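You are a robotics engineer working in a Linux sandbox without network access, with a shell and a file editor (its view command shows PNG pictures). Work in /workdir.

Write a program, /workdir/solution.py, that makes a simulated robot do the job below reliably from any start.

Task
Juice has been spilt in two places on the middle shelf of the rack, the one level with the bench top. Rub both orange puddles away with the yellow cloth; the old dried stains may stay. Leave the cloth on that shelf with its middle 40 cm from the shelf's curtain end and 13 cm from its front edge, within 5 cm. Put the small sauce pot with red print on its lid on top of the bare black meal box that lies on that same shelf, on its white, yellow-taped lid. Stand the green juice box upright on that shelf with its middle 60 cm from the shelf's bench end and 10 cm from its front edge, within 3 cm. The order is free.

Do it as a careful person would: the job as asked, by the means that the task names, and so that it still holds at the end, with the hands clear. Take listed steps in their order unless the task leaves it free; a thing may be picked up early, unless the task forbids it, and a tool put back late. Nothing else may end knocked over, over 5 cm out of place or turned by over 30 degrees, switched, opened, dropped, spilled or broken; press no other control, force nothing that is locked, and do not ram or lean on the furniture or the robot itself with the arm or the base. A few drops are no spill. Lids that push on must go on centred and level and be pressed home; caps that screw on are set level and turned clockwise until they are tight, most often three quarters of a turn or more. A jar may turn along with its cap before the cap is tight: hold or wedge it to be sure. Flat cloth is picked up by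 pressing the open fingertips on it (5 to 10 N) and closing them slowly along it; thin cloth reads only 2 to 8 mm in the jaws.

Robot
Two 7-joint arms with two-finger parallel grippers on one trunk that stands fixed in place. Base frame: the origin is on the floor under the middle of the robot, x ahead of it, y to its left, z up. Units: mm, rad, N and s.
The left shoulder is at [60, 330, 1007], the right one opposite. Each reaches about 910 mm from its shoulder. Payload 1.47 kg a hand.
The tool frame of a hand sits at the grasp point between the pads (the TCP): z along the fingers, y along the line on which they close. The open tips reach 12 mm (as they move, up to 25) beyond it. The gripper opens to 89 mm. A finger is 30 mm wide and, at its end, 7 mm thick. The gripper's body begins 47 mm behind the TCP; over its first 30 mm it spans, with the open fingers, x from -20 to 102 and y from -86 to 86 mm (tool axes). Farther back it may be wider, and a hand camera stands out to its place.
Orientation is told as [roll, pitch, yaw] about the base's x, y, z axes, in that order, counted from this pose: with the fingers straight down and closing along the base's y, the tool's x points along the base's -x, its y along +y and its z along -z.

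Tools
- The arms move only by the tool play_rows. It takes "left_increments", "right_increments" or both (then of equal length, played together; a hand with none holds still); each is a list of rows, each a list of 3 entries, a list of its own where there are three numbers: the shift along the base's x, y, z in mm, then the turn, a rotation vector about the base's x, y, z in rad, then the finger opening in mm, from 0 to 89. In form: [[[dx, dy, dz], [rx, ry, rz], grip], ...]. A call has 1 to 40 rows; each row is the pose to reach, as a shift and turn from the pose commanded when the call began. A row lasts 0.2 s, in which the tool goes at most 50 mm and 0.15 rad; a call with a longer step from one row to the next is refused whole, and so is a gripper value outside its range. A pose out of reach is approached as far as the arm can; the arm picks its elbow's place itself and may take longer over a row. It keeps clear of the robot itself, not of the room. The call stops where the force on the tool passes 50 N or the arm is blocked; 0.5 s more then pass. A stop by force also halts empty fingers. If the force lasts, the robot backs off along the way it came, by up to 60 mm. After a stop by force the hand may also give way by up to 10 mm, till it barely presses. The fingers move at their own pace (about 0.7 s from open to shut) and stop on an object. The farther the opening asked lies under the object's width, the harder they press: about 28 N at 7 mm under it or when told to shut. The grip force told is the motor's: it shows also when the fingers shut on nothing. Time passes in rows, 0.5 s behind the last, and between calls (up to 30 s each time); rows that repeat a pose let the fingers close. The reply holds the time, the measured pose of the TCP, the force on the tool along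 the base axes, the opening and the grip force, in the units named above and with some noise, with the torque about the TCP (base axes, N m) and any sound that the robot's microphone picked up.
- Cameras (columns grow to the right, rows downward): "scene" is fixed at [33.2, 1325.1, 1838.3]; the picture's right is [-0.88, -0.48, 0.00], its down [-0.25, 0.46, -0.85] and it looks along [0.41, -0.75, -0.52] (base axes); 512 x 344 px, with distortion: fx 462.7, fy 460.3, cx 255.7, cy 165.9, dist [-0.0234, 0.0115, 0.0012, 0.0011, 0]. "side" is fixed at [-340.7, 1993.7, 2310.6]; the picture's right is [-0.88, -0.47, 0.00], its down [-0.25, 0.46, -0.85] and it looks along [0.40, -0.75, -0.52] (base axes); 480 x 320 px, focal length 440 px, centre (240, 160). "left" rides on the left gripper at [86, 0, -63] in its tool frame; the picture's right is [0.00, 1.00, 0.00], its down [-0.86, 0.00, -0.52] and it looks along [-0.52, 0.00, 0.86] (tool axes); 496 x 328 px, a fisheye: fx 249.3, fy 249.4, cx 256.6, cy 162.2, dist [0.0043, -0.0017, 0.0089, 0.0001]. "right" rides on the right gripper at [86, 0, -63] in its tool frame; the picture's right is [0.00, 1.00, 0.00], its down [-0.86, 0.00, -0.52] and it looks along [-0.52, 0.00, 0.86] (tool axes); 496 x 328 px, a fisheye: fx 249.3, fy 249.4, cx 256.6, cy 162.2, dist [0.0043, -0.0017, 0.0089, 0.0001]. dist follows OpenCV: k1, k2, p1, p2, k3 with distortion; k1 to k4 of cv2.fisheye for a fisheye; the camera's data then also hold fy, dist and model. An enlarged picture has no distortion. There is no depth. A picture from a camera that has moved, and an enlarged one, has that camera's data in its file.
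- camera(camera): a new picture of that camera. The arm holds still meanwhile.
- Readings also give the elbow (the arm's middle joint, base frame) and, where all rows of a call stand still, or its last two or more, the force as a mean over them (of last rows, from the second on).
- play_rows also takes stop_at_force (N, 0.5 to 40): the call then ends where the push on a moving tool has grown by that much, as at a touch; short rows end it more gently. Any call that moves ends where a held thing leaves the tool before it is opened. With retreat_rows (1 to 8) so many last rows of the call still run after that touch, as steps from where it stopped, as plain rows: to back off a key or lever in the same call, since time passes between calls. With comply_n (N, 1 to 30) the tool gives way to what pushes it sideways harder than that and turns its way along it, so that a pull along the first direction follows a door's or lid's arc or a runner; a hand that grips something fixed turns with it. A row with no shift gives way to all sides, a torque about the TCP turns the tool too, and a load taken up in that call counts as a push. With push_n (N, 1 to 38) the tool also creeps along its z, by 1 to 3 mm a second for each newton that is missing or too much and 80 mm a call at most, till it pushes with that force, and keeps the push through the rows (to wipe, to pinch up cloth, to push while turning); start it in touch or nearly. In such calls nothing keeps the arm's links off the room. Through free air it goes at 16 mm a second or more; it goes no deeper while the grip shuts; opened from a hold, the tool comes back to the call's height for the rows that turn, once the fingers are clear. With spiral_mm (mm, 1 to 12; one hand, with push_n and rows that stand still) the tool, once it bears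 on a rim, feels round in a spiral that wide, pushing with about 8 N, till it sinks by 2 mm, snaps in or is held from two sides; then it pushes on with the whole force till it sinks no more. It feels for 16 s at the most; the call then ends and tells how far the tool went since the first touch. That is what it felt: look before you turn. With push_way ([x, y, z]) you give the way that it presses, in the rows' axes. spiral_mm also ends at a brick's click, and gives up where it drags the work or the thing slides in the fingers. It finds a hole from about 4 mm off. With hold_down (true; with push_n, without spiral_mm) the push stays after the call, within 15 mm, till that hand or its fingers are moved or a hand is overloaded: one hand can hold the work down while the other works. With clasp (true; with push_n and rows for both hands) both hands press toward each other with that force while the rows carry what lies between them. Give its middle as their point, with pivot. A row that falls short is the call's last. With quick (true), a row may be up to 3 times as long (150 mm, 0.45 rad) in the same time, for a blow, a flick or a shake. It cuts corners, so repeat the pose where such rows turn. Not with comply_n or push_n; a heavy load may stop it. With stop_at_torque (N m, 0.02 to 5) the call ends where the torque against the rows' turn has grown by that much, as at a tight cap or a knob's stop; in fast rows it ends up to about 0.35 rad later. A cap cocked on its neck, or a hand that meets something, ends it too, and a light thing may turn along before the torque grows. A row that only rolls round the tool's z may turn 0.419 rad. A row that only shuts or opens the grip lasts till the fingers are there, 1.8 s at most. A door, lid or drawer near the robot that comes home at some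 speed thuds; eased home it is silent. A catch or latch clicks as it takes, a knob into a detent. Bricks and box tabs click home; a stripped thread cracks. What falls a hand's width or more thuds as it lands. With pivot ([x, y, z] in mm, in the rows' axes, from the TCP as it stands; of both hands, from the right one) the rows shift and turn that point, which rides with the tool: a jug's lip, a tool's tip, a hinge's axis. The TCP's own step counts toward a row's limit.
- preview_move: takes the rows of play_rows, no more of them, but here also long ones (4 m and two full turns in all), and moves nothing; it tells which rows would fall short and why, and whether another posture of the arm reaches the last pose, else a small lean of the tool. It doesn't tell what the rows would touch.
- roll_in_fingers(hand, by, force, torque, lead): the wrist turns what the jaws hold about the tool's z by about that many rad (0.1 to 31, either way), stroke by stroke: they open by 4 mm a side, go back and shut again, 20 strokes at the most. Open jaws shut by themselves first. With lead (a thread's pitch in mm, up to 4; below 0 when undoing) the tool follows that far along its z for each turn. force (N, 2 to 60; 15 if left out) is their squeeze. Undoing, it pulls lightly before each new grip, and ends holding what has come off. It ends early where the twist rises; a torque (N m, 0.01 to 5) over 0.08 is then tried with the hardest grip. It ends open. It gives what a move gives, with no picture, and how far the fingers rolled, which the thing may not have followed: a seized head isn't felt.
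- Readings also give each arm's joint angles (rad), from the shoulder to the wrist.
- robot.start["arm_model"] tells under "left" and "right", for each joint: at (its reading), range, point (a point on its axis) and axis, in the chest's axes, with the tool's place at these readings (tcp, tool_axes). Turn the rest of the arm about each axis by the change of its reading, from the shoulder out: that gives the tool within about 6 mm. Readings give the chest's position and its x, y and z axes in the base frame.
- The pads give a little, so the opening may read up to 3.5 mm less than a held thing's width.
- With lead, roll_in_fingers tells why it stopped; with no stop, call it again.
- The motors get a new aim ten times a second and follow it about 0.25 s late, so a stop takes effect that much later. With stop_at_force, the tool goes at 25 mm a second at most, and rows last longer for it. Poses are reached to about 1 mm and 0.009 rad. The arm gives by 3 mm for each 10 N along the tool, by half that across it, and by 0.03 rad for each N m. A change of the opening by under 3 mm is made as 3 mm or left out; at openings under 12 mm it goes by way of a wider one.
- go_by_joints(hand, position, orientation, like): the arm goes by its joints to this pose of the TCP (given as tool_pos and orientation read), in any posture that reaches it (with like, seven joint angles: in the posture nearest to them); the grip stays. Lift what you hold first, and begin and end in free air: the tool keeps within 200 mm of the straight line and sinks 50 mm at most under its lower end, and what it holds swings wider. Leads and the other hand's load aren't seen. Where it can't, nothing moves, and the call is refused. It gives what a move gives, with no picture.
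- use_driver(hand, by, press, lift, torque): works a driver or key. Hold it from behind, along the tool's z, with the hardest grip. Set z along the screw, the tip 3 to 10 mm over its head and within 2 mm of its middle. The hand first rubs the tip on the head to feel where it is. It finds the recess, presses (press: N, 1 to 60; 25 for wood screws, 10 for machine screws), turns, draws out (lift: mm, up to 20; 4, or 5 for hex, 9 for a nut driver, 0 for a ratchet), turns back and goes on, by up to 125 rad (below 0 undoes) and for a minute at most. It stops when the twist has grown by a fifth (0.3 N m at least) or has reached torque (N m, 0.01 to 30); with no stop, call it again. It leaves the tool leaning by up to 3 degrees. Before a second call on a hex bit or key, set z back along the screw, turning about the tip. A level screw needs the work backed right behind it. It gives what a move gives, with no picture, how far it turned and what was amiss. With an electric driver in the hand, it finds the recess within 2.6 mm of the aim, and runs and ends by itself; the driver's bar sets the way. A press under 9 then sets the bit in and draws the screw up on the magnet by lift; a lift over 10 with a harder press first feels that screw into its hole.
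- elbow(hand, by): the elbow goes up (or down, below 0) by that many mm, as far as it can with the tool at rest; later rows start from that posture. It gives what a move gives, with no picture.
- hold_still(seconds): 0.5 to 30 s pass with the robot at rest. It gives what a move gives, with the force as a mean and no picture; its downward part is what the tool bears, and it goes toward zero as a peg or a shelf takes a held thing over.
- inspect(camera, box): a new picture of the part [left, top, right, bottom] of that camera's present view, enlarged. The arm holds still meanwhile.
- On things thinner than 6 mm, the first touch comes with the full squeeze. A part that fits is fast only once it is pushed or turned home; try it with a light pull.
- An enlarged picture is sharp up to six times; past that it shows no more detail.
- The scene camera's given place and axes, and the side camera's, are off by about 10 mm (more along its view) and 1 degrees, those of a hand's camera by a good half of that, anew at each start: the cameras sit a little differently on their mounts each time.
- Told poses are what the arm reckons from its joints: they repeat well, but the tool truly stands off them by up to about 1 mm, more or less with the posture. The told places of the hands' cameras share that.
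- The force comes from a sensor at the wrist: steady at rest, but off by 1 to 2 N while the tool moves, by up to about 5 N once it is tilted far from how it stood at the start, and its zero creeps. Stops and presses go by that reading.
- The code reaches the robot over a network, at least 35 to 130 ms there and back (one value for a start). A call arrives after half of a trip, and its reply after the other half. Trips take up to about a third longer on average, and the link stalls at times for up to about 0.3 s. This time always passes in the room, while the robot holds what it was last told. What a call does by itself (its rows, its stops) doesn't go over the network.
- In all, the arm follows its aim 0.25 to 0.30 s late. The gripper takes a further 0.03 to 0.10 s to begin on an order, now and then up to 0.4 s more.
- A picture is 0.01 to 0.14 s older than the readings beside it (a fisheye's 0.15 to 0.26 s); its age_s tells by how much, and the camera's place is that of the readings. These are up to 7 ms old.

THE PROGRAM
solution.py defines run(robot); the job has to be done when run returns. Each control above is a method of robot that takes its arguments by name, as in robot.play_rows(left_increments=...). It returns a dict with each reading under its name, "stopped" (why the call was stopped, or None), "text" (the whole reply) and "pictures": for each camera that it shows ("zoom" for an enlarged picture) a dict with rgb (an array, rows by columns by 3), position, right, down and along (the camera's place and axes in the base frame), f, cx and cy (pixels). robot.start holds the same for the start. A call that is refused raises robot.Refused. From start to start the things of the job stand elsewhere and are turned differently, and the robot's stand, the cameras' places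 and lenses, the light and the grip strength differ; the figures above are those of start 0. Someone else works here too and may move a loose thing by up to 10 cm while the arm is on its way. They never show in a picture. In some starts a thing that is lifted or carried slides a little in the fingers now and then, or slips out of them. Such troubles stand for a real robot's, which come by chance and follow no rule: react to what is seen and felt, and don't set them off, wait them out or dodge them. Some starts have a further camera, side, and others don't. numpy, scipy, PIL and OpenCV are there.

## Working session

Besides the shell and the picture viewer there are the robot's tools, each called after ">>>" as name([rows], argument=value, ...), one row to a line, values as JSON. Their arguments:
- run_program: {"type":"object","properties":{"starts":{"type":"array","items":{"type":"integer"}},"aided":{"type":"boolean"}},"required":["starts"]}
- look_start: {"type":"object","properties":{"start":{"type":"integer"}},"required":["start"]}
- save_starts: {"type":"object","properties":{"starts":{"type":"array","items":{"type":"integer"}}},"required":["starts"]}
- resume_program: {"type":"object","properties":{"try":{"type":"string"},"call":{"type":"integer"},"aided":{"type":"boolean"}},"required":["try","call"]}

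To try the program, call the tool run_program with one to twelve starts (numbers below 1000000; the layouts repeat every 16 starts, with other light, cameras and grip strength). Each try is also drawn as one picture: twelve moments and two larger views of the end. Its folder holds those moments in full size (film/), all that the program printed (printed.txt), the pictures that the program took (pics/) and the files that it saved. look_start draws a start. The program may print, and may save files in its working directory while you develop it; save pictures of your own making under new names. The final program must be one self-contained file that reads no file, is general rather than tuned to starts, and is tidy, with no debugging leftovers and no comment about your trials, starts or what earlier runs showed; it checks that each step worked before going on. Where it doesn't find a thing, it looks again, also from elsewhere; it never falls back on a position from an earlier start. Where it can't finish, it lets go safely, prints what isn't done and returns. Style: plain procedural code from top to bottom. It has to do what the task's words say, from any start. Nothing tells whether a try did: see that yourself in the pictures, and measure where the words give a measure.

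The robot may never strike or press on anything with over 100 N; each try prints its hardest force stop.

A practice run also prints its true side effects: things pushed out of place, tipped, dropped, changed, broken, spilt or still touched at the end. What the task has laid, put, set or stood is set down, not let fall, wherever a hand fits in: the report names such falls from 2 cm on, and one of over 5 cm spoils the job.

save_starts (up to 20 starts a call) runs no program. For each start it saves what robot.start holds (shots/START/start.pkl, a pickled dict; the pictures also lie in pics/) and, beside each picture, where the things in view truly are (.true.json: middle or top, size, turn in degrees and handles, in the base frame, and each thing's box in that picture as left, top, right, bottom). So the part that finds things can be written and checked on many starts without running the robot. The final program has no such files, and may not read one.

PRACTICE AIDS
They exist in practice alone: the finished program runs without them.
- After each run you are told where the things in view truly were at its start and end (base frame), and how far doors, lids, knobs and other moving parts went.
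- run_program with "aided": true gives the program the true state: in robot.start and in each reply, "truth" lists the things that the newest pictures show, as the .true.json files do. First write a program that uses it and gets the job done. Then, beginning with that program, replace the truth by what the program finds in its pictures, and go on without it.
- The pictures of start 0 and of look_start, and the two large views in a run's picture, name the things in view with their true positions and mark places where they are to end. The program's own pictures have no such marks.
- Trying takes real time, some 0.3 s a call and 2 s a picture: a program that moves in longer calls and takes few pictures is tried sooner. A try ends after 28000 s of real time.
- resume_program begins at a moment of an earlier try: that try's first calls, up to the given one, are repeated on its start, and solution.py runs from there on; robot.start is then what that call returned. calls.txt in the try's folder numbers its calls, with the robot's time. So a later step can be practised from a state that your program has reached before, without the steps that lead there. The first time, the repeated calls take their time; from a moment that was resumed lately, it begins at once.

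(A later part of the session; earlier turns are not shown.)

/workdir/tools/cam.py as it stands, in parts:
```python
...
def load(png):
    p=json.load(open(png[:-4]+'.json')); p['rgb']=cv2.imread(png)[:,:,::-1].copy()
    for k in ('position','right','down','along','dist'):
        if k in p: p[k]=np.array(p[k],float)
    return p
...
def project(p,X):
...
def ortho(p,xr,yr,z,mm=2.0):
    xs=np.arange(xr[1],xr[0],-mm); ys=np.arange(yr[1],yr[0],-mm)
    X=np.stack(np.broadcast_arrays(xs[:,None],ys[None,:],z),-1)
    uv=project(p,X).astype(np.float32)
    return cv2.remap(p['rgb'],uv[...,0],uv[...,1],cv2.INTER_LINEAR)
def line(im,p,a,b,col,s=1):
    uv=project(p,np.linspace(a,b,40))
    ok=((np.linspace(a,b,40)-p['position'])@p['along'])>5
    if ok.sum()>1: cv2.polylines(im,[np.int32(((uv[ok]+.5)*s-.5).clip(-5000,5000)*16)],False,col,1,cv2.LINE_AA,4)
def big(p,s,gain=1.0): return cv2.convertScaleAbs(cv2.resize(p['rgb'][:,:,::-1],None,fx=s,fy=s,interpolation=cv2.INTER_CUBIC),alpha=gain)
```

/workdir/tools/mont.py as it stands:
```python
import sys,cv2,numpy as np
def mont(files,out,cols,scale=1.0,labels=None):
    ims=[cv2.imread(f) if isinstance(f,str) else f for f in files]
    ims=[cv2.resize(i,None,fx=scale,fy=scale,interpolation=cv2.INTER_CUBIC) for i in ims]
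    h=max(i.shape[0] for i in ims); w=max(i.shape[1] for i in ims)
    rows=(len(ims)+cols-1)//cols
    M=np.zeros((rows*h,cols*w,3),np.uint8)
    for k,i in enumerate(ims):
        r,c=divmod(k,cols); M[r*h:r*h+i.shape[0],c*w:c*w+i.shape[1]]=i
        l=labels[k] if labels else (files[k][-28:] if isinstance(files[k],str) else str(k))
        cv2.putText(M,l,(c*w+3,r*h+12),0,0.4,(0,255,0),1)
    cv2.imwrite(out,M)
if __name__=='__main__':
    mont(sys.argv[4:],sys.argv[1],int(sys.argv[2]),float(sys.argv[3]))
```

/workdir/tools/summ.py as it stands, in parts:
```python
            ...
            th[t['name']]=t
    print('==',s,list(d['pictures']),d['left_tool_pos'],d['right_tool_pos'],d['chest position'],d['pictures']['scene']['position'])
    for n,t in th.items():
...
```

View /workdir/v/a.png

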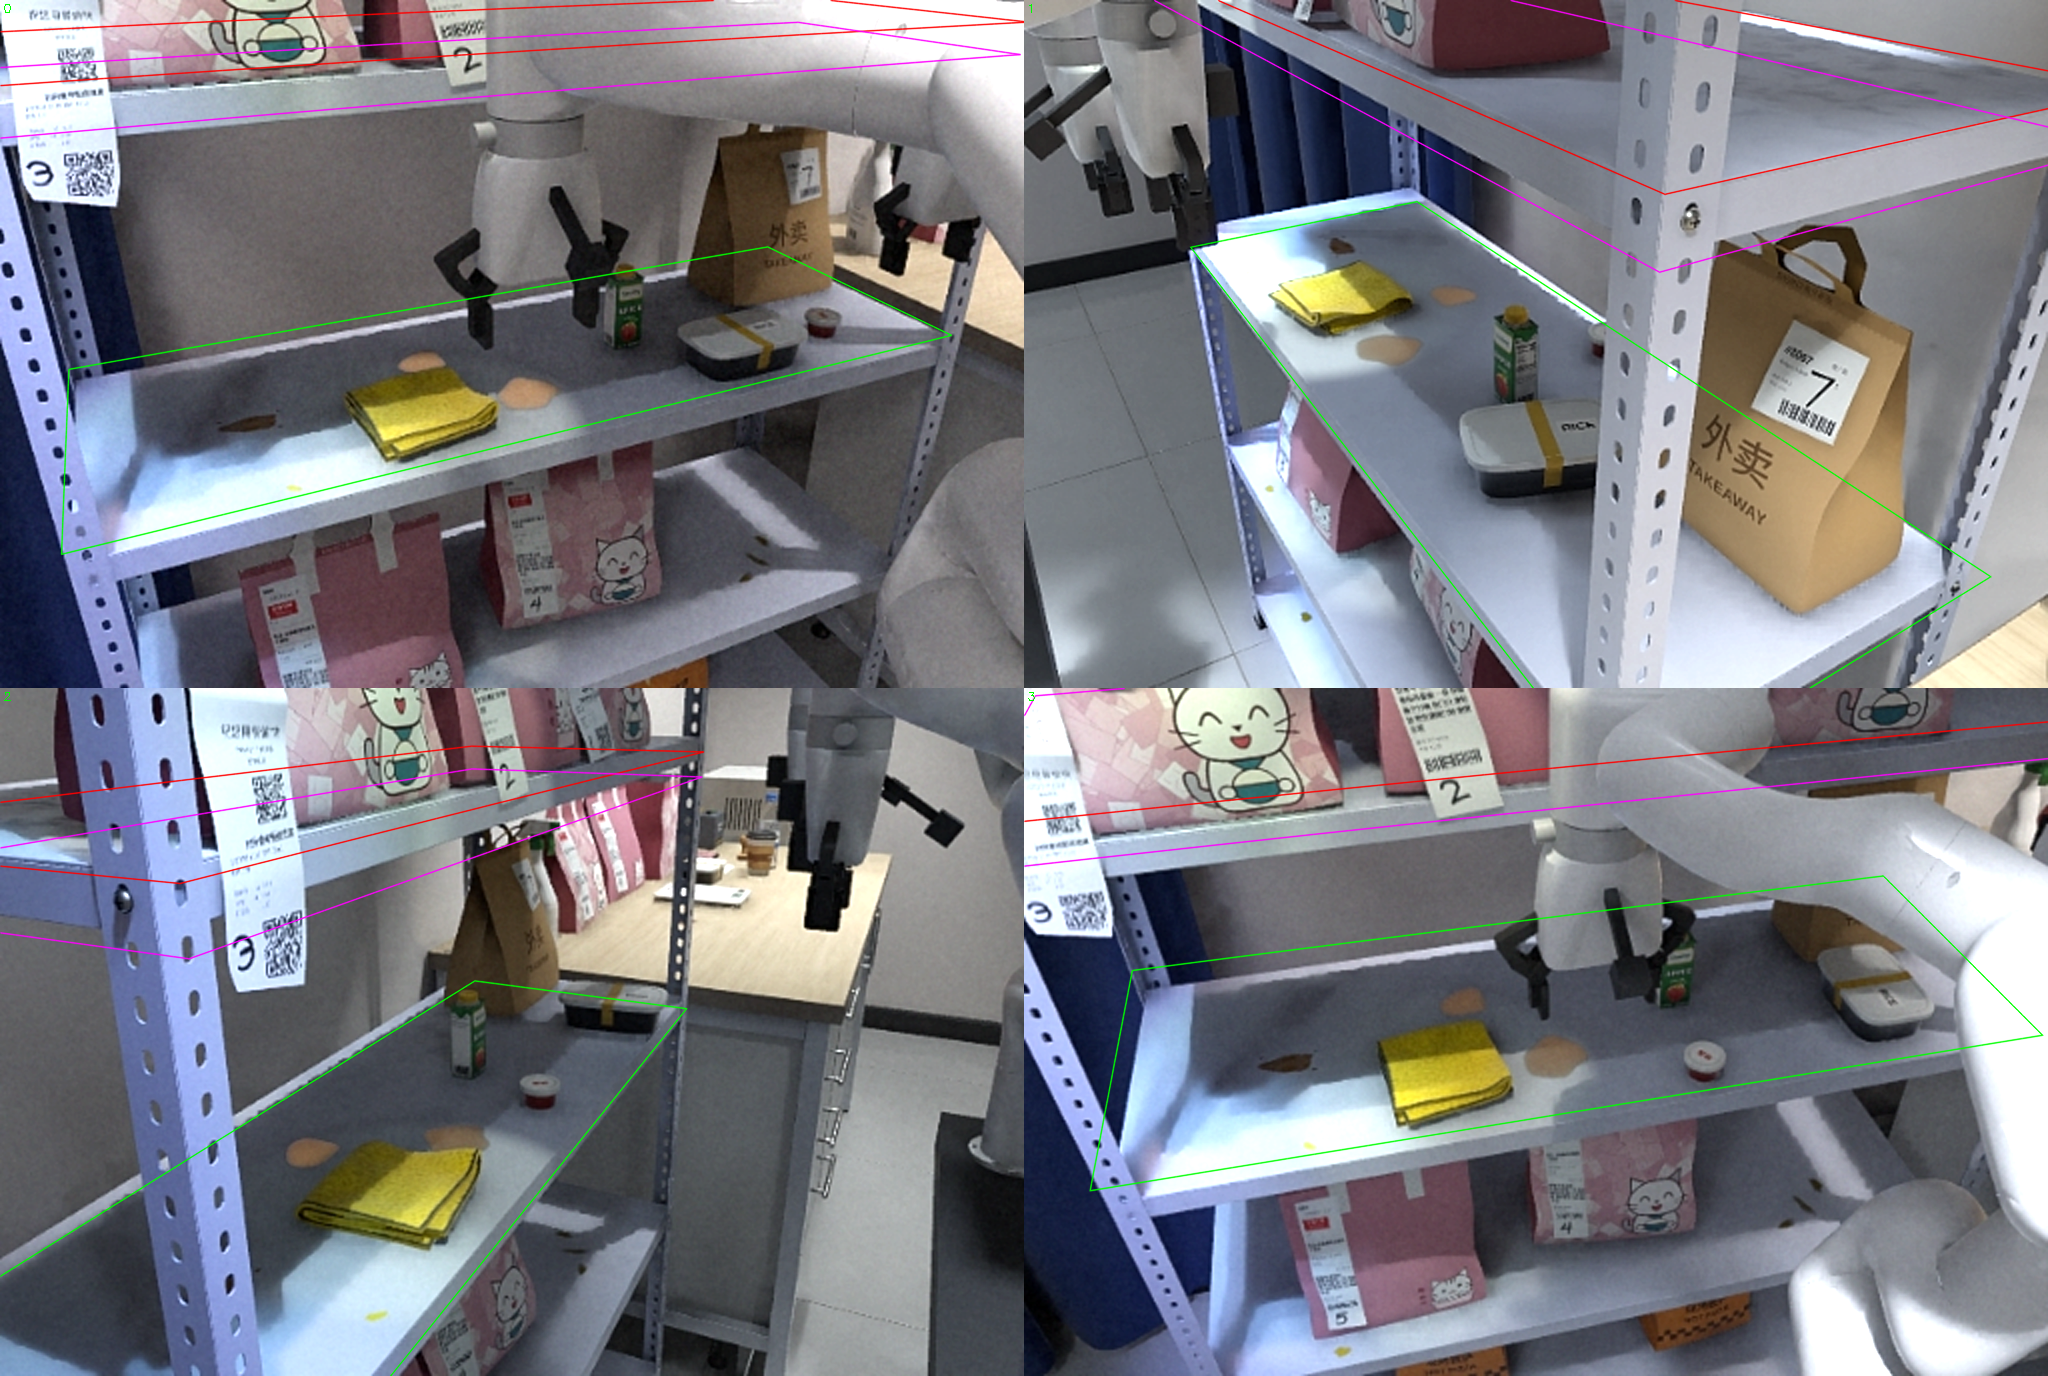

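```bash
cd /workdir; cat > tools/lib.py <<'E'
import numpy as np, pickle, time
from scipy.spatial.transform import Rotation as Rot
from cam import *
np.set_printoptions(precision=2,suppress=True,linewidth=200)
R0=np.diag([-1.,1,-1])
def Rof(o): return Rot.from_euler('xyz',o).as_matrix()@R0
def ori(R): return Rot.from_matrix(R@R0).as_euler('xyz').tolist()
def toolR(yaw,pitch,spin=np.pi):
    return Rot.from_euler('z',yaw).as_matrix()@Rot.from_euler('y',-pitch).as_matrix()@Rot.from_euler('z',spin).as_matrix()@R0
def fk(m,q):
    R=np.eye(3); t=np.array([0,0,1007.]); P=[];A=[]
    for p,a,d in zip(np.array(m['point']),np.array(m['axis']),np.array(q)-m['at']):
        P.append(R@p+t); A.append(R@a)
        Q=Rot.from_rotvec(a/np.linalg.norm(a)*d).as_matrix()
        t=t+R@(p-Q@p); R=R@Q
    return R@np.array(m['tcp'])+t, R@np.array(m['tool_axes']).T, np.array(P),np.array(A)
def ik(m,q,pos,R,it=60):
    q=np.array(q,float); lim=np.array(m['range'])
    for _ in range(it):
        p,Rc,P,A=fk(m,q)
        e=np.r_[(pos-p)/300,Rot.from_matrix(R@Rc.T).as_rotvec()]
        if np.abs(e).max()<1e-4: break
        J=np.vstack([np.cross(A,p-P).T/300,A.T])
        dq=J.T@np.linalg.solve(J@J.T+1e-4*np.eye(6),e)
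        q=np.clip(q+dq*min(1,0.3/np.abs(dq).max()),lim[:,0],lim[:,1])
    return q,np.abs(e).max()
class S: pass
def init(robot):
    S.robot=robot; S.r=robot.start; S.grip={h:89 for h in ('left','right')}; S.log=[]
    S.model=robot.start.get('arm_model')
def pose(h): return np.array(S.r[h+'_tool_pos']),Rof(S.r[h+'_orientation'])
def show(h,tag=''):
    r=S.r
    print(tag,'t',r['time'],h,r[h+'_tool_pos'],np.array(r[h+'_orientation']),'F',r[h+'_wrist_force'],'M',r[h+'_moment'],'w',r[h+'_width'],r[h+'_grasp_force'],'q',np.array(r[h+'_joint angles']),'el',r[h+'_elbow'],'STOP' if r['stopped'] else '',r['stopped'] or '')
    extra=[l for l in r['text'].split('\n') if not l.startswith(('left_','right_','chest','time','left joints','right joints'))]
    if extra: print('    ',extra)
def rows(h,rs,tag='',**kw):
    S.r=S.robot.play_rows(**{h+'_increments':rs},**kw); S.grip[h]=rs[-1][2]; S.log.append((h,rs,kw,S.r)); show(h,tag); return S.r
def path(h,pts,R=None,step=30,grip=None,tag='',**kw):
    p0,Ra=pose(h); g=S.grip[h] if grip is None else grip
    rv=Rot.from_matrix(R@Ra.T).as_rotvec() if R is not None else np.zeros(3)
    rs=[]; a=p0
    for k,b in enumerate(pts):
        b=np.array(b,float)
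        n=max(1,int(np.ceil(np.linalg.norm(b-a)/step)),int(np.ceil(np.linalg.norm(rv)/0.12)) if k==0 else 1)
        for i in range(1,n+1):
            rs.append([(a+(b-a)*i/n-p0).tolist(),(rv*(i/n if k==0 else 1)).tolist(),g])
        a=b
    assert len(rs)<=40,len(rs)
    return rows(h,rs,tag,**kw)
def move(h,pos,R=None,**kw): return path(h,[pos],R,**kw)
def joints(h,pos,R,like=None):
    kw={} if like is None else {'like':[float(v) for v in like]}
    S.r=S.robot.go_by_joints(hand=h,position=[float(v) for v in pos],orientation=ori(R),**kw); show(h,'joints'); return S.r
def pic(c): return S.robot.camera(camera=c)['pictures'][c]
def zoom(c,X,half):
    p=S.robot.start['pictures'][c] if c in('scene','side') and c in S.robot.start['pictures'] else pic(c)
    u,v=project(p,X); H,W=p['rgb'].shape[:2]
    return S.robot.inspect(camera=c,box=[int(max(0,u-half)),int(max(0,v-half*.67)),int(min(W,u+half)),int(min(H,v+half*.67))])['pictures']['zoom']
E
python3 - <<'E'
import sys; sys.path.insert(0,'tools')
from lib import *
d=pickle.load(open('shots/0/start.pkl','rb')); m=d['arm_model']
log=pickle.load(open('runs/002_start0/log.pkl','rb'))
print(fk(m['left'],[0.07, -1.04, 0.185, 3.019, 0.759, -0.164, -0.555])[:3], toolR(0,1.3))
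print(fk(m['right'],[-0.255, -1.086, 0.93, 2.707, 1.768, 0.122, -0.983])[:3])
for h in m:
    print(h,fk(m[h],np.zeros(7)))
    for pitch in (0,.5,1.):
        y=330 if h=='left' else -330
        q,e=ik(m[h],[0,0,0,1.5,0,1.5,0],np.array([500,y,1100]),toolR(0,pitch)); print(q,e,fk(m[h],q)[2][3])
E
```

```text
(array([ 430.02,  330.08, 1129.08]), array([[ 0.27, -0.  ,  0.96],
       [-0.  , -1.  , -0.  ],
       [ 0.96, -0.  , -0.27]]), array([[  60.  ,  330.  , 1007.  ],
       [  60.  ,  330.  , 1007.  ],
       [-192.11,  347.67, 1155.28],
       [-166.72,  336.19, 1199.84],
       [ 174.99,  290.35, 1133.21],
       [ 174.99,  290.35, 1133.21],
       [ 285.85,  330.18, 1169.37]])) [[ 0.27 -0.    0.96]
 [-0.   -1.    0.  ]
 [ 0.96 -0.   -0.27]]
(array([ 429.92, -150.7 , 1129.95]), array([[ 0.26,  0.2 ,  0.94],
       [ 0.05, -0.98,  0.19],
       [ 0.96,  0.  , -0.27]]), array([[  60.  , -330.  , 1007.  ],
       [  60.  , -330.  , 1007.  ],
       [-190.86, -264.59, 1143.57],
       [-166.11, -227.63, 1171.32],
       [ 173.22, -138.35, 1155.21],
       [ 173.22, -138.35, 1155.21],
       [ 288.44, -179.46, 1169.91]]))
left (array([ -40.78,  329.9 , 1889.29]), array([[-1.,  0.,  0.],
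       [-0., -1., -0.],
       [ 0., -0.,  1.]]), array([[  60.  ,  330.  , 1007.  ],
       [  60.  ,  330.  , 1007.  ],
       [  59.95,  329.97, 1300.02],
       [ 112.5 ,  329.95, 1300.04],
       [  35.06,  329.93, 1642.55],
       [  35.06,  329.93, 1642.55],
       [ -40.88,  329.9 , 1739.59]]), array([[ 0.,  0., -1.],
       [ 0.,  1.,  0.],
       [ 0.,  0., -1.],
       [ 0.,  1.,  0.],
       [-0.,  0., -1.],
       [ 0.,  1.,  0.],
       [-0.,  0., -1.]]))
[ 0.   -0.13 -0.    1.8  -0.    1.47  0.  ] 6.282307152957856e-05 [  75.53  329.96 1304.3 ]
[ 0.   -0.51 -0.    2.32 -0.    0.82  0.  ] 2.091248898068443e-05 [ -35.91  329.97 1288.83]
[-0.   -0.69  0.    2.76 -0.    0.07  0.  ] 5.5144886702225106e-08 [ -86.12  329.93 1266.38]
right (array([ -41.09, -329.98, 1889.41]), array([[-1.,  0., -0.],
       [-0., -1., -0.],
       [-0., -0.,  1.]]), array([[  60.  , -330.  , 1007.  ],
       [  60.  , -330.  , 1007.  ],
       [  60.02, -329.97, 1300.02],
       [ 112.45, -329.99, 1300.01],
       [  34.93, -329.99, 1642.6 ],
       [  34.93, -329.99, 1642.6 ],
       [ -41.04, -330.01, 1739.61]]), array([[ 0.,  0.,  1.],
       [-0.,  1.,  0.],
       [-0.,  0.,  1.],
       [-0.,  1., -0.],
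       [-0., -0.,  1.],
       [-0.,  1.,  0.],
       [-0., -0.,  1.]]))
[-0.   -0.13 -0.    1.8  -0.    1.47 -0.  ] 6.50222518472295e-05 [  75.34 -330.   1304.27]
[ 0.   -0.51 -0.    2.32 -0.    0.82 -0.  ] 2.1982200848166638e-05 [ -36.16 -330.01 1288.71]
[ 0.   -0.69 -0.    2.76  0.    0.07 -0.  ] 5.090292233944638e-08 [ -86.41 -330.03 1266.17]
```

```bash
cd /workdir; cat > solution.py <<'E'
import sys; sys.path.insert(0,'/workdir/tools')
from lib import *
def look():
    pic('left'); zoom('scene',np.array([690,400,930.]),60); pic('right')
def run(robot):
    init(robot)
    m=S.model
    R=toolR(0.9,1.2); P=np.array([470,60,1060.])
    joints('right',P,R,ik(m['right'],[0.6,0,0,1.5,0,1.5,0],P,R)[0])
    R=toolR(0,0.45); P=np.array([450,440,1080.])
    joints('left',P,R,ik(m['left'],[0,0,0,1.5,0,1.5,0],P,R)[0])
    move('left',[675,450,985],R)
    look()
    move('left',[675,450,900],stop_at_force=6,step=10)
    look()
    rows('left',[[[0,0,0],[0,0,0],89]]*5,push_n=8,push_way=[0,0,-1])
    rows('left',[[[0,0,0],[0,0,0],g] for g in np.linspace(85,0,20)]+[[[0,0,0],[0,0,0],0]]*3,push_n=8,push_way=[0,0,-1])
    look()
    p=pose('left')[0]
    path('left',[[660,300,p[2]]],step=15,push_n=8,push_way=[0,0,-1])
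    look()
    p=pose('left')[0]
    path('left',[[675,450,p[2]]],step=15,push_n=8,push_way=[0,0,-1])
    look()
    p=pose('left')[0]
    move('left',p+[0,0,60],step=10)
    look()
    move('left',p+[0,0,0],step=10)
    rows('left',[[[0,0,0],[0,0,0],89]])
    move('left',p+[-100,0,120],step=20)
    look()
E
```

```text
(no output)
```

>>> run_program(starts=[0])

```text
start 0: the program ran to its end; ended at 37 s after 33 calls; force stops 0; side effects: none; picture: runs/003_start0/film.png
truly, at the start (base frame, mm): cleaning cloth middle [670.0, 449.0, 921.0], its own corners [[591.0, 517.0, 912.0], [588.0, 503.0, 918.0], [581.0, 504.0, 923.0], [600.0, 517.0, 930.0]], 29% lying open; middle rack shelf top [759.0, 250.0, 909.0], turned -90.0 degrees; chilli sauce pot middle [683.0, -247.0, 925.0], turned 129.0 degrees; taped box of rice middle [630.0, -10.0, 934.0], turned -90.0 degrees; juice box middle [750.0, 110.0, 968.0], turned -90.0 degrees; bag of order one middle [645.0, 42.0, 1481.0]; order slip middle [599.0, 144.0, 1479.0], its own corners [[554.0, 189.0, 1351.0], [546.0, 127.0, 1358.0], [641.0, 106.0, 1605.0], [648.0, 162.0, 1593.0]], 44% lying open; order slip middle [579.0, 428.0, 1456.0], its own corners [[550.0, 436.0, 1334.0], [550.0, 374.0, 1339.0], [626.0, 414.0, 1577.0], [625.0, 473.0, 1572.0]], 37% lying open; bag of order two middle [635.0, 352.0, 1474.0]; lid middle [750.0, 110.0, 1025.0], turned -90.0 degrees
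truly, at the end (base frame, mm): cleaning cloth middle [675.0, 442.0, 933.0], its own corners [[597.0, 484.0, 912.0], [594.0, 470.0, 919.0], [586.0, 469.0, 926.0], [604.0, 483.0, 923.0]], 19% lying open; middle rack shelf top [759.0, 250.0, 909.0], turned -90.0 degrees; chilli sauce pot middle [683.0, -247.0, 925.0], turned 129.0 degrees; taped box of rice middle [630.0, -10.0, 934.0], turned -90.0 degrees; juice box middle [750.0, 110.0, 968.0], turned -90.0 degrees; lid middle [750.0, 110.0, 1025.0], turned -90.0 degrees; order slip middle [579.0, 428.0, 1456.0], its own corners [[550.0, 436.0, 1334.0], [550.0, 374.0, 1339.0], [626.0, 414.0, 1577.0], [625.0, 473.0, 1572.0]], 37% lying open; bag of order two middle [635.0, 352.0, 1474.0]; bag of order one middle [645.0, 42.0, 1481.0]; order slip middle [599.0, 144.0, 1479.0], its own corners [[554.0, 189.0, 1351.0], [546.0, 127.0, 1358.0], [641.0, 106.0, 1605.0], [648.0, 162.0, 1593.0]], 44% lying open; bag of order three middle [624.0, 659.0, 1476.0]
.4 right [470.2, 60.0, 1060.0] [ 0.01  1.2  -2.23] F [-0.9, -0.8, 1.0] M [-0.06, 0.04, 0.02] w 88.7 0.1 q [ 2.14 -0.32 -1.34  2.53  0.07 -0.5  -0.38] el [147.0, -369.9, 1288.9]  
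joints t 6.6 left [450.2, 440.6, 1080.1] [-0.    0.45  3.14] F [0.1, -0.3, 0.3] M [0.05, 0.03, 0.02] w 88.7 0.0 q [-0.08 -0.6  -0.21  2.4   0.    0.89 -0.28] el [-63.0, 331.1, 1278.0]  
 t 9.1 left [674.7, 449.4, 984.2] [0.   0.45 3.14] F [0.4, -0.4, -0.1] M [0.07, 0.05, 0.01] w 88.7 0.0 q [ 0.    0.24 -0.23  1.86  0.25  0.62 -0.38] el [178.0, 341.9, 1279.9]  
 t 12.2 left [675.5, 450.1, 941.7] [-0.    0.45  3.14] F [0.6, -0.3, 2.9] M [0.12, 0.08, 0.03] w 88.7 0.2 q [-0.01  0.29 -0.21  1.92  0.29  0.52 -0.43] el [193.1, 343.1, 1273.0] STOP stopped in row 6 (left hand): the force on the tool changed by as much as was asked; the commanded pose now lies on the row's line, as far along as the tool got
     ["stopped in row 6 (left hand): the force on the tool changed by as much as was asked; the commanded pose now lies on the row's line, as far along as the tool got"]
 t 14.1 left [675.4, 450.2, 939.0] [-0.    0.45  3.14] F [-0.6, -0.6, 6.5] M [0.19, 0.08, 0.04] w 89.2 0.0 q [-0.02  0.29 -0.2   1.93  0.3   0.5  -0.43] el [193.1, 343.1, 1273.0]  
 t 21.9 left [676.5, 451.2, 953.9] [-0.    0.46  3.14] F [1.0, 0.1, 8.6] M [0.06, 0.03, 0.09] w 19.6 25.5 q [-0.02  0.27 -0.21  1.91  0.29  0.53 -0.42] el [188.1, 342.9, 1274.9]  
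 t 24.9 left [660.1, 301.1, 955.1] [-0.    0.46 -3.14] F [0.8, 2.5, 8.3] M [0.08, 0.04, 0.1] w 18.9 23.0 q [ 0.26  0.18 -0.21  2.04  0.02  0.47  0.05] el [161.9, 315.0, 1286.1]  
 t 27.7 left [674.9, 445.2, 955.6] [0.   0.46 3.14] F [0.1, -2.3, 7.7] M [-0.05, 0.1, 0.09] w 18.4 21.6 q [-0.02  0.26 -0.19  1.92  0.28  0.53 -0.41] el [186.0, 343.1, 1277.1]  
 t 29.8 left [673.0, 447.5, 1009.5] [ 0.    0.45 -3.14] F [0.3, -0.7, -0.4] M [0.08, 0.04, 0.07] w 18.0 21.1 q [-0.01  0.2  -0.21  1.83  0.22  0.68 -0.35] el [170.0, 343.0, 1283.0]  
 t 31.8 left [675.4, 445.2, 960.4] [ 0.    0.45 -3.14] F [-0.9, -0.8, 7.1] M [0.07, 0.12, 0.05] w 18.0 22.0 q [-0.02  0.26 -0.19  1.9   0.26  0.55 -0.39] el [184.9, 343.1, 1277.2]  
 t 34.5 left [674.9, 444.9, 962.0] [ 0.    0.45 -3.14] F [0.4, -0.5, 0.1] M [0.08, 0.07, 0.03] w 88.4 0.2 q [-0.02  0.26 -0.19  1.9   0.26  0.56 -0.39] el [184.0, 343.0, 1277.0]  
 t 36.8 left [575.0, 445.2, 1068.7] [ 0.    0.45 -3.14] F [0.3, -0.5, -0.1] M [0.08, 0.04, 0.03] w 88.4 0.1 q [-0.03 -0.16 -0.22  2.08  0.11  0.78 -0.3 ] el [63.0, 341.1, 1304.0]
```

```bash
cd /workdir; cat > tools/pics.py <<'E'
import sys,glob,cv2,os
from mont import mont
run=sorted(glob.glob('runs/'+sys.argv[1]+'*'))[-1]
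pat=sys.argv[2].split(','); cols=int(sys.argv[3]); sc=float(sys.argv[4])
fs=[f for f in sorted(glob.glob(run+'/pics/*.png')) if not os.path.basename(f).startswith('000') and any(p in os.path.basename(f) for p in pat)]
if len(sys.argv)>5: fs=eval('fs['+sys.argv[5]+']')
ims=[]
for f in fs:
    i=cv2.imread(f); ims.append(cv2.convertScaleAbs(i,alpha=min(2.5,100/i.mean())))
mont(ims,'v/a.png',cols,sc,[os.path.basename(f) for f in fs])
E
python3 tools/pics.py 003 left,right 4 0.9
```

```text
(no output)
```

View /workdir/v/a.png

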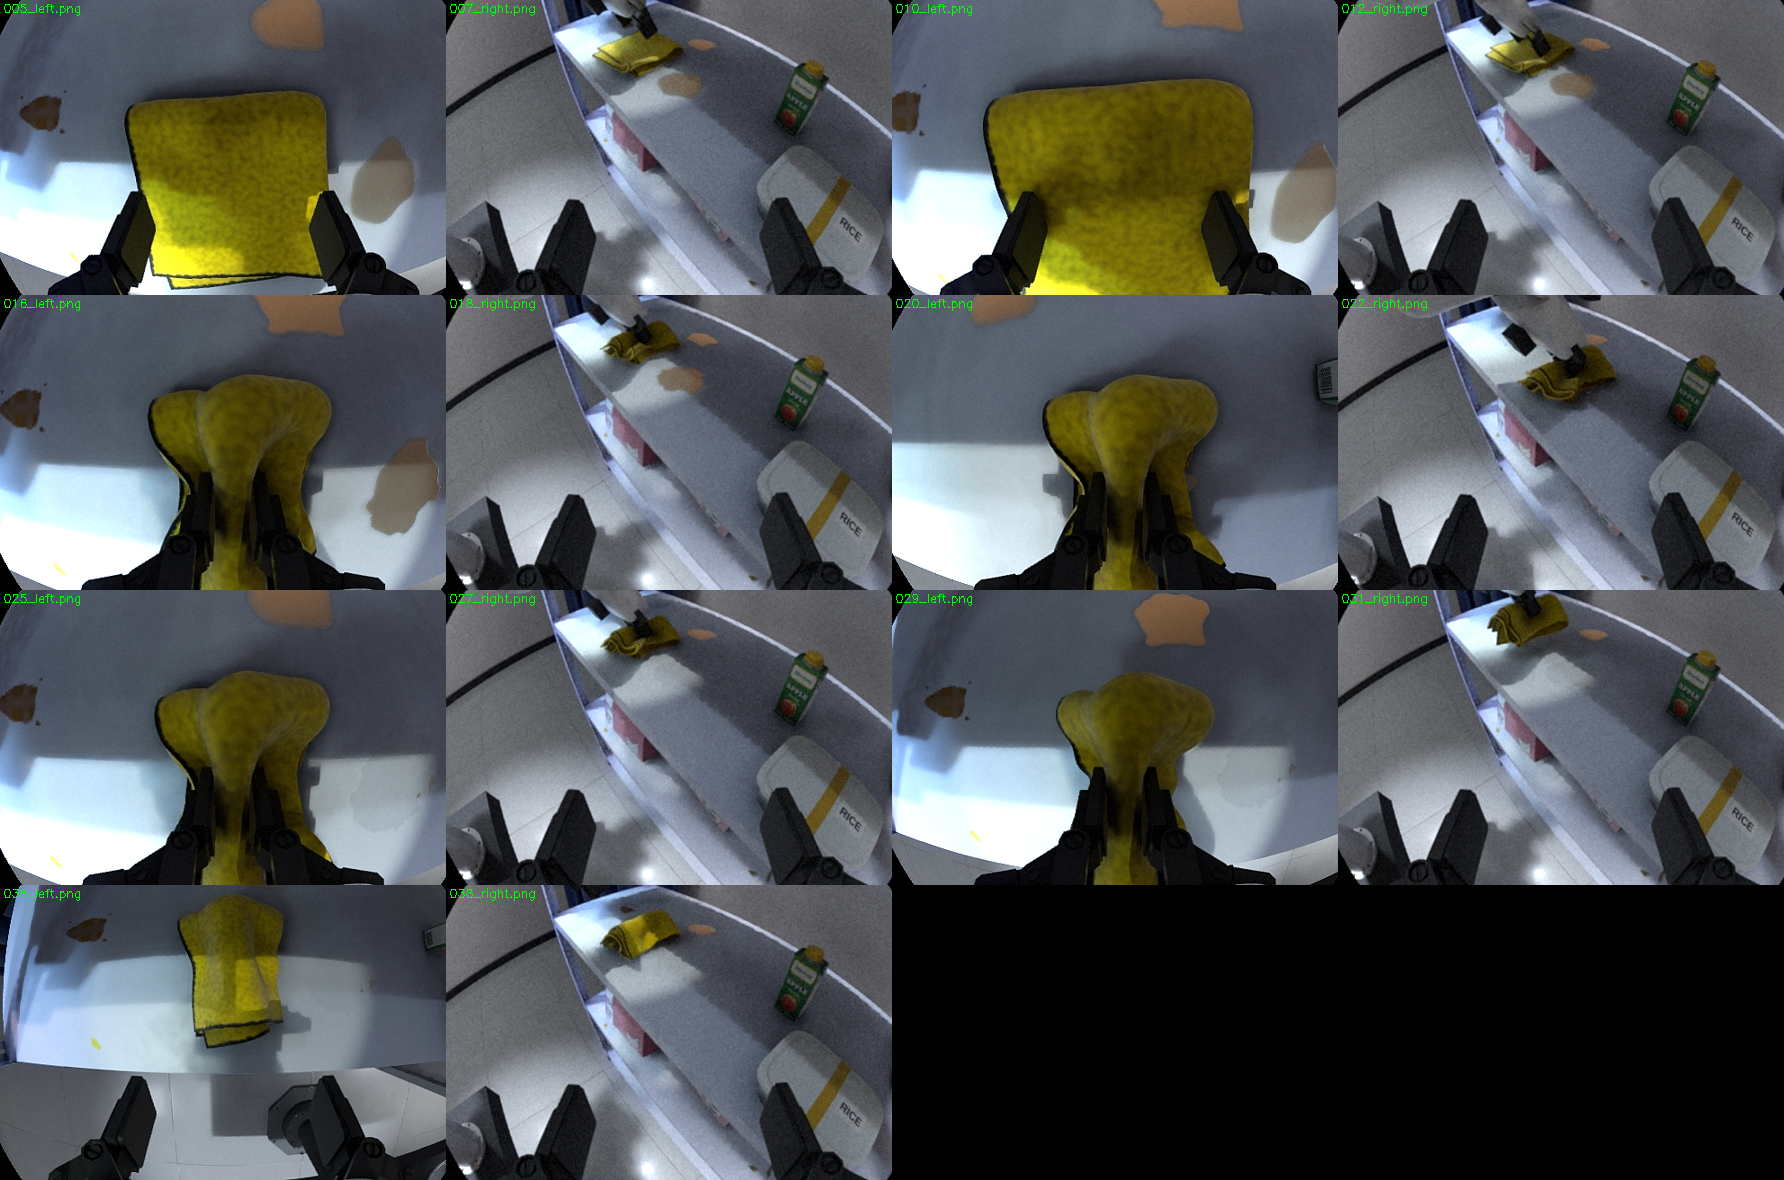

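```bash
cd /workdir; python3 - <<'E'
import sys; sys.path.insert(0,'tools')
from cam import *; from mont import mont
import glob
R='runs/003_start0/pics/'
ims=[];lab=[]
for f in ['005_left','010_left','025_left','029_left','036_left']:
    p=load(R+f+'.png'); o=ortho(p,(540,900),(220,580),909,0.7)[:,:,::-1]
    ims.append(cv2.convertScaleAbs(o,alpha=1.6)); lab.append(f)
print(sorted(glob.glob(R+'*zoom.png')))
f=sorted(glob.glob(R+'*zoom.png'))[-1]
ims.append(big(load(f),1,1.8)); lab.append(f[-12:])
mont(ims,'v/a.png',3,1,lab)
E
```

```text
['runs/003_start0/pics/006_zoom.png', 'runs/003_start0/pics/011_zoom.png', 'runs/003_start0/pics/017_zoom.png', 'runs/003_start0/pics/021_zoom.png', 'runs/003_start0/pics/026_zoom.png', 'runs/003_start0/pics/030_zoom.png', 'runs/003_start0/pics/037_zoom.png']
```

View /workdir/v/a.png

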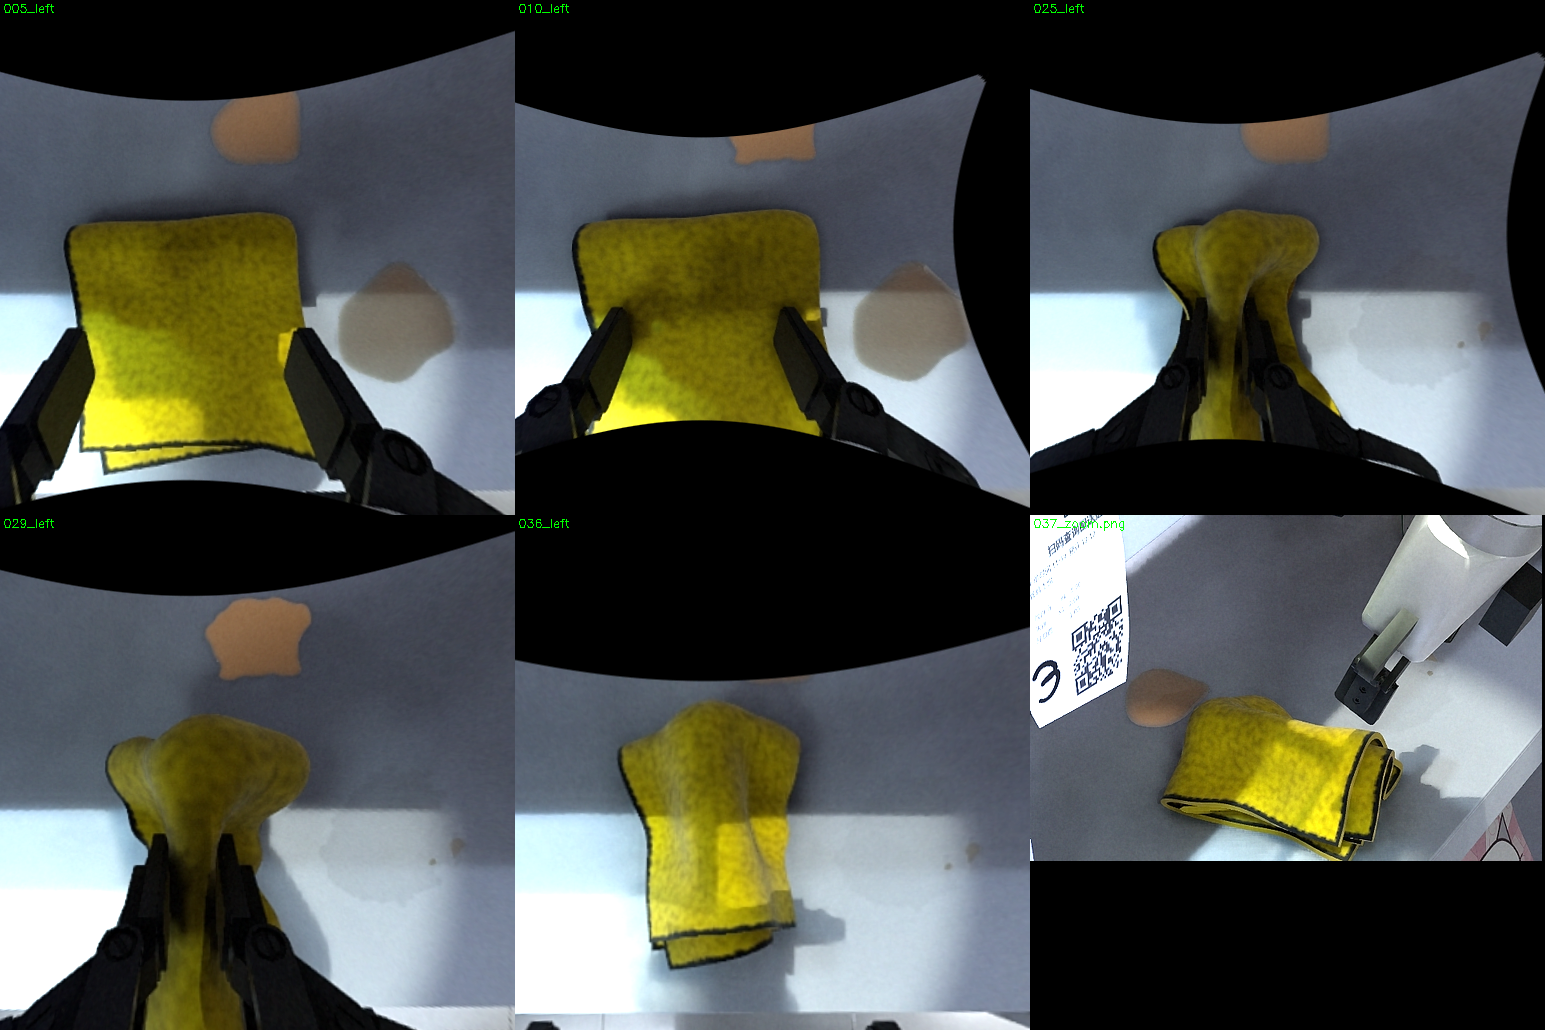

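```bash
cd /workdir; cat > solution.py <<'E'
import sys; sys.path.insert(0,'/workdir/tools')
from lib import *
def run(robot):
    init(robot)
    m=S.model; out=[]
    def snap():
        p=pic('right'); z=robot.inspect(camera='right',box=[130,10,370,250])['pictures']['zoom']
        out.append((S.r,p,z))
    R=toolR(np.pi/2,np.pi/2+0.45); P=np.array([380,-90,1080.])
    joints('right',P,R)
    R=toolR(0,0); P=np.array([400,300,1080.])
    joints('left',P,R,ik(m['left'],[0,0,0,1.5,0,1.5,0],P,R)[0])
    snap()
    move('left',P,toolR(0,0,np.pi/2)); snap()
    rows('left',[[[0,0,0],[0,0,0],68]]); snap()
    move('left',P,toolR(0,0,np.pi*0.97)); move('left',P,toolR(0,0,np.pi*1.5),grip=50); snap()
    move('left',P+[90,0,0],toolR(0,0.8,np.pi)); snap()
    pickle.dump((m,out),open('log.pkl','wb'))
E
```

```text
(no output)
```

>>> run_program(starts=[9])

```text
start 9: the program crashed; ended at 0 s after 1 calls; force stops 0; side effects: none; picture: runs/004_start9/film.png
truly, at the start (base frame, mm): cleaning cloth middle [720.0, 400.0, 921.0], its own corners [[641.0, 467.0, 912.0], [638.0, 453.0, 918.0], [630.0, 454.0, 923.0], [650.0, 468.0, 930.0]], 29% lying open; middle rack shelf top [809.0, 200.0, 909.0], turned -90.0 degrees; chilli sauce pot middle [923.0, 135.0, 925.0], turned 5.0 degrees; taped box of rice middle [705.0, -126.0, 934.0], turned 95.0 degrees; juice box middle [800.0, 60.0, 968.0], turned -90.0 degrees; order slip middle [629.0, 379.0, 1456.0], its own corners [[600.0, 386.0, 1334.0], [600.0, 324.0, 1339.0], [676.0, 364.0, 1577.0], [675.0, 423.0, 1572.0]], 37% lying open; bag of order two middle [685.0, 302.0, 1474.0]; order slip middle [649.0, 94.0, 1479.0], its own corners [[604.0, 139.0, 1351.0], [596.0, 77.0, 1358.0], [691.0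, 56.0, 1605.0], [698.0, 112.0, 1593.0]], 44% lying open
truly, at the end (base frame, mm): cleaning cloth middle [720.0, 400.0, 921.0], its own corners [[641.0, 467.0, 912.0], [638.0, 453.0, 918.0], [630.0, 454.0, 923.0], [650.0, 468.0, 930.0]], 29% lying open; middle rack shelf top [809.0, 200.0, 909.0], turned -90.0 degrees; chilli sauce pot middle [923.0, 135.0, 925.0], turned 5.0 degrees; taped box of rice middle [705.0, -126.0, 934.0], turned 95.0 degrees; juice box middle [800.0, 60.0, 968.0], turned -90.0 degrees; order slip middle [629.0, 379.0, 1456.0], its own corners [[600.0, 386.0, 1334.0], [600.0, 324.0, 1339.0], [676.0, 364.0, 1577.0], [675.0, 423.0, 1572.0]], 37% lying open; bag of order two middle [685.0, 302.0, 1474.0]; order slip middle [649.0, 94.0, 1479.0], its own corners [[604.0, 139.0, 1351.0], [596.0, 77.0, 1358.0], [691.0, 56.0, 1605.0], [698.0, 112.0, 1593.0]], 44% lying open
Traceback (most recent call last):
  File "solution.py", line 10, in run
    joints('right',P,R)
    ~~~~~~^^^^^^^^^^^^^
  File "/workdir/tools/lib.py", line 54, in joints
    S.r=S.robot.go_by_joints(hand=h,position=[float(v) for v in pos],orientation=ori(R),**kw); show(h,'joints'); return S.r
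        ~~~~~~~~~~~~~~~~~~~~^^^^^^^^^^^^^^^^^^^^^^^^^^^^^^^^^^^^^^^^^^^^^^^^^^^^^^^^^^^^^^^^^
Refused: it found no way there; nothing moved
```

```bash
cd /workdir; python3 - <<'E'
import sys; sys.path.insert(0,'tools')
from lib import *
d=pickle.load(open('shots/9/start.pkl','rb')); m=d['arm_model']
R=toolR(np.pi/2,np.pi/2+0.35); P=np.array([400,-40,1100.])
for q0 in ([0.6,0,0,1.5,0,1.5,0],[0.0,0,0,2.5,1.5,1.5,-1],[0.0,0,0,2.5,-1.5,-1.5,1]):
    q,e=ik(m['right'],q0,P,R,200); print(q,e,fk(m['right'],q)[2][3:5])
E
python3 - <<'E'
s=open('/workdir/solution.py').read()
s=s.replace("""    R=toolR(np.pi/2,np.pi/2+0.45); P=np.array([380,-90,1080.])
    joints('right',P,R)
""","""    R=toolR(0.8,0.6); P=np.array([420,-60,1120.])
    joints('right',P,R,ik(m['right'],[0.6,0,0,1.5,0,1.5,0],P,R)[0])
    move('right',[400,-40,1100],toolR(np.pi/2,np.pi/2+0.35))
""")
open('/workdir/solution.py','w').write(s)
E
```

```text
[ 1.81 -1.41 -1.38  2.59  1.18  0.48 -2.45] 8.423267268161301e-06 [[ 178.32 -597.34 1063.2 ]
 [ 351.68 -292.04 1070.5 ]]
[ 0.07 -0.07  0.05  2.58  1.88  1.78 -2.5 ] 1.5807627657219807e-08 [[  91.42 -324.95 1302.99]
 [ 354.39 -292.77 1072.49]]
[-0.16  0.52  0.4   2.31 -1.35 -1.66  0.3 ] 9.91150307679452e-05 [[ 248.06 -339.65 1237.56]
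 [ 422.63 -247.06  947.27]]
```

>>> run_program(starts=[9])

```text
start 9: the program ran to its end; ended at 25 s after 18 calls; force stops 0; side effects: none; picture: runs/005_start9/film.png
truly, at the start (base frame, mm): cleaning cloth middle [720.0, 400.0, 921.0], its own corners [[641.0, 467.0, 912.0], [638.0, 453.0, 918.0], [630.0, 454.0, 923.0], [650.0, 468.0, 930.0]], 29% lying open; middle rack shelf top [809.0, 200.0, 909.0], turned -90.0 degrees; chilli sauce pot middle [923.0, 135.0, 925.0], turned 5.0 degrees; taped box of rice middle [705.0, -126.0, 934.0], turned 95.0 degrees; juice box middle [800.0, 60.0, 968.0], turned -90.0 degrees; order slip middle [629.0, 379.0, 1456.0], its own corners [[600.0, 386.0, 1334.0], [600.0, 324.0, 1339.0], [676.0, 364.0, 1577.0], [675.0, 423.0, 1572.0]], 37% lying open; bag of order two middle [685.0, 302.0, 1474.0]; order slip middle [649.0, 94.0, 1479.0], its own corners [[604.0, 139.0, 1351.0], [596.0, 77.0, 1358.0], [691.0, 56.0, 1605.0], [698.0, 112.0, 1593.0]], 44% lying open
truly, at the end (base frame, mm): cleaning cloth middle [720.0, 400.0, 921.0], its own corners [[641.0, 467.0, 912.0], [638.0, 453.0, 918.0], [630.0, 454.0, 923.0], [650.0, 468.0, 930.0]], 29% lying open; middle rack shelf top [809.0, 200.0, 909.0], turned -90.0 degrees; chilli sauce pot middle [923.0, 135.0, 925.0], turned 5.0 degrees; taped box of rice middle [705.0, -126.0, 934.0], turned 95.0 degrees; juice box middle [800.0, 60.0, 968.0], turned -90.0 degrees; lid middle [800.0, 60.0, 1025.0], turned -90.0 degrees; order slip middle [629.0, 379.0, 1456.0], its own corners [[600.0, 386.0, 1334.0], [600.0, 324.0, 1339.0], [676.0, 364.0, 1577.0], [675.0, 423.0, 1572.0]], 37% lying open; bag of order two middle [685.0, 302.0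, 1474.0]
joints t 3.1 right [419.8, -60.0, 1120.2] [-0.    0.6  -2.34] F [0.0, 0.3, -1.0] M [0.03, -0.06, -0.02] w 88.8 0.1 q [ 0.65 -0.53 -0.04  2.33  0.13  0.74 -0.26] el [-19.9, -394.0, 1287.0]  
 t 6.3 right [399.6, -39.3, 1099.9] [3.13 1.22 1.56] F [-0.6, -1.1, -1.7] M [0.18, 0.02, -0.09] w 88.8 0.0 q [ 1.86 -1.84 -1.44  2.69  0.35  0.17 -1.87] el [192.0, -587.1, 937.0]  
joints t 9.9 left [400.3, 299.9, 1079.8] [-0.    0.   -3.14] F [0.0, -0.1, 0.1] M [0.02, 0.0, 0.0] w 88.8 0.1 q [ 0.04 -0.46  0.04  2.16  0.02  1.45  0.07] el [-23.9, 331.0, 1292.0]  
 t 13.5 left [399.6, 300.1, 1080.6] [ 0.   -0.    1.57] F [-0.1, 0.3, 0.2] M [-0.03, -0.02, -0.01] w 88.8 0.0 q [ 0.34 -0.47 -0.19  2.15 -0.09  1.46 -1.39] el [-18.8, 369.0, 1291.2]  
 t 14.6 left [399.7, 300.1, 1080.7] [ 0.   -0.    1.57] F [-0.1, 0.1, 0.0] M [-0.01, -0.01, 0.0] w 68.1 0.0 q [ 0.34 -0.47 -0.19  2.15 -0.09  1.46 -1.39] el [-18.8, 369.0, 1291.2]  
 t 18.0 left [400.0, 299.7, 1079.7] [ 0.   -0.    3.05] F [-0.3, 0.0, 0.2] M [0.0, -0.04, 0.01] w 68.1 0.2 q [ 0.05 -0.46  0.03  2.16  0.01  1.45 -0.02] el [-24.0, 333.0, 1292.9]  
 t 21.4 left [399.6, 300.5, 1079.3] [-0.    0.   -1.57] F [0.0, 0.2, -0.2] M [-0.02, 0.01, 0.0] w 49.9 0.1 q [-0.28 -0.48  0.28  2.16  0.13  1.46  1.53] el [-25.0, 291.1, 1290.0]  
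 t 25.3 left [490.0, 300.4, 1080.4] [-0.01  0.8   3.13] F [0.1, 0.5, 0.8] M [-0.03, 0.09, -0.04] w 49.9 0.0 q [ 0.12 -0.68 -0.04  2.67 -0.22  0.36  0.24] el [-81.9, 349.0, 1268.2]
```

```bash
cd /workdir; python3 - <<'E'
import sys; sys.path.insert(0,'tools')
from lib import *; from mont import mont
m,out=pickle.load(open('runs/005_start9/log.pkl','rb'))
ims=[]
for k in (0,1,2,4):
    r,p,z=out[k]
    P=np.array(r['left_tool_pos'])
    s=0.6
    xs=np.arange(P[0]-260,P[0]+140,s); zs=np.arange(P[2]+310,P[2]-40,-s)
    X=np.stack(np.broadcast_arrays(xs[None,:],P[1],zs[:,None]),-1)
    uv=project(p,X).astype(np.float32); a=cv2.remap(p['rgb'],uv[...,0],uv[...,1],cv2.INTER_CUBIC)
    uv=project(z,X).astype(np.float32); b=cv2.remap(z['rgb'],uv[...,0],uv[...,1],cv2.INTER_CUBIC)
    ok=(uv[...,0]>2)&(uv[...,1]>2)&(uv[...,0]<z['rgb'].shape[1]-3)&(uv[...,1]<z['rgb'].shape[0]-3)
    a[ok]=b[ok]; im=np.uint8(255*(a[:,:,::-1]/200.).clip(0,1)**0.6).copy()
    for x in range(-250,140,50):
        c=int((x+260)/s); cv2.line(im,(c,0),(c,2000),(0,255,255) if x==0 else (0,140,0),1); cv2.putText(im,str(x),(c,570),0,.4,(0,0,255))
    for zz in range(0,310,50):
        c=int((310-zz)/s); cv2.line(im,(0,c),(2000,c),(0,255,255) if zz==0 else (0,140,0),1); cv2.putText(im,str(zz),(0,c),0,.4,(0,0,255))
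    ims.append(im); print(p['position'])
mont(ims,'v/a.png',2)
E
```

```text
[ 399.5 -128.7 1159. ]
[ 399.5 -128.7 1159. ]
[ 399.5 -128.7 1159. ]
[ 399.5 -128.6 1159. ]
```

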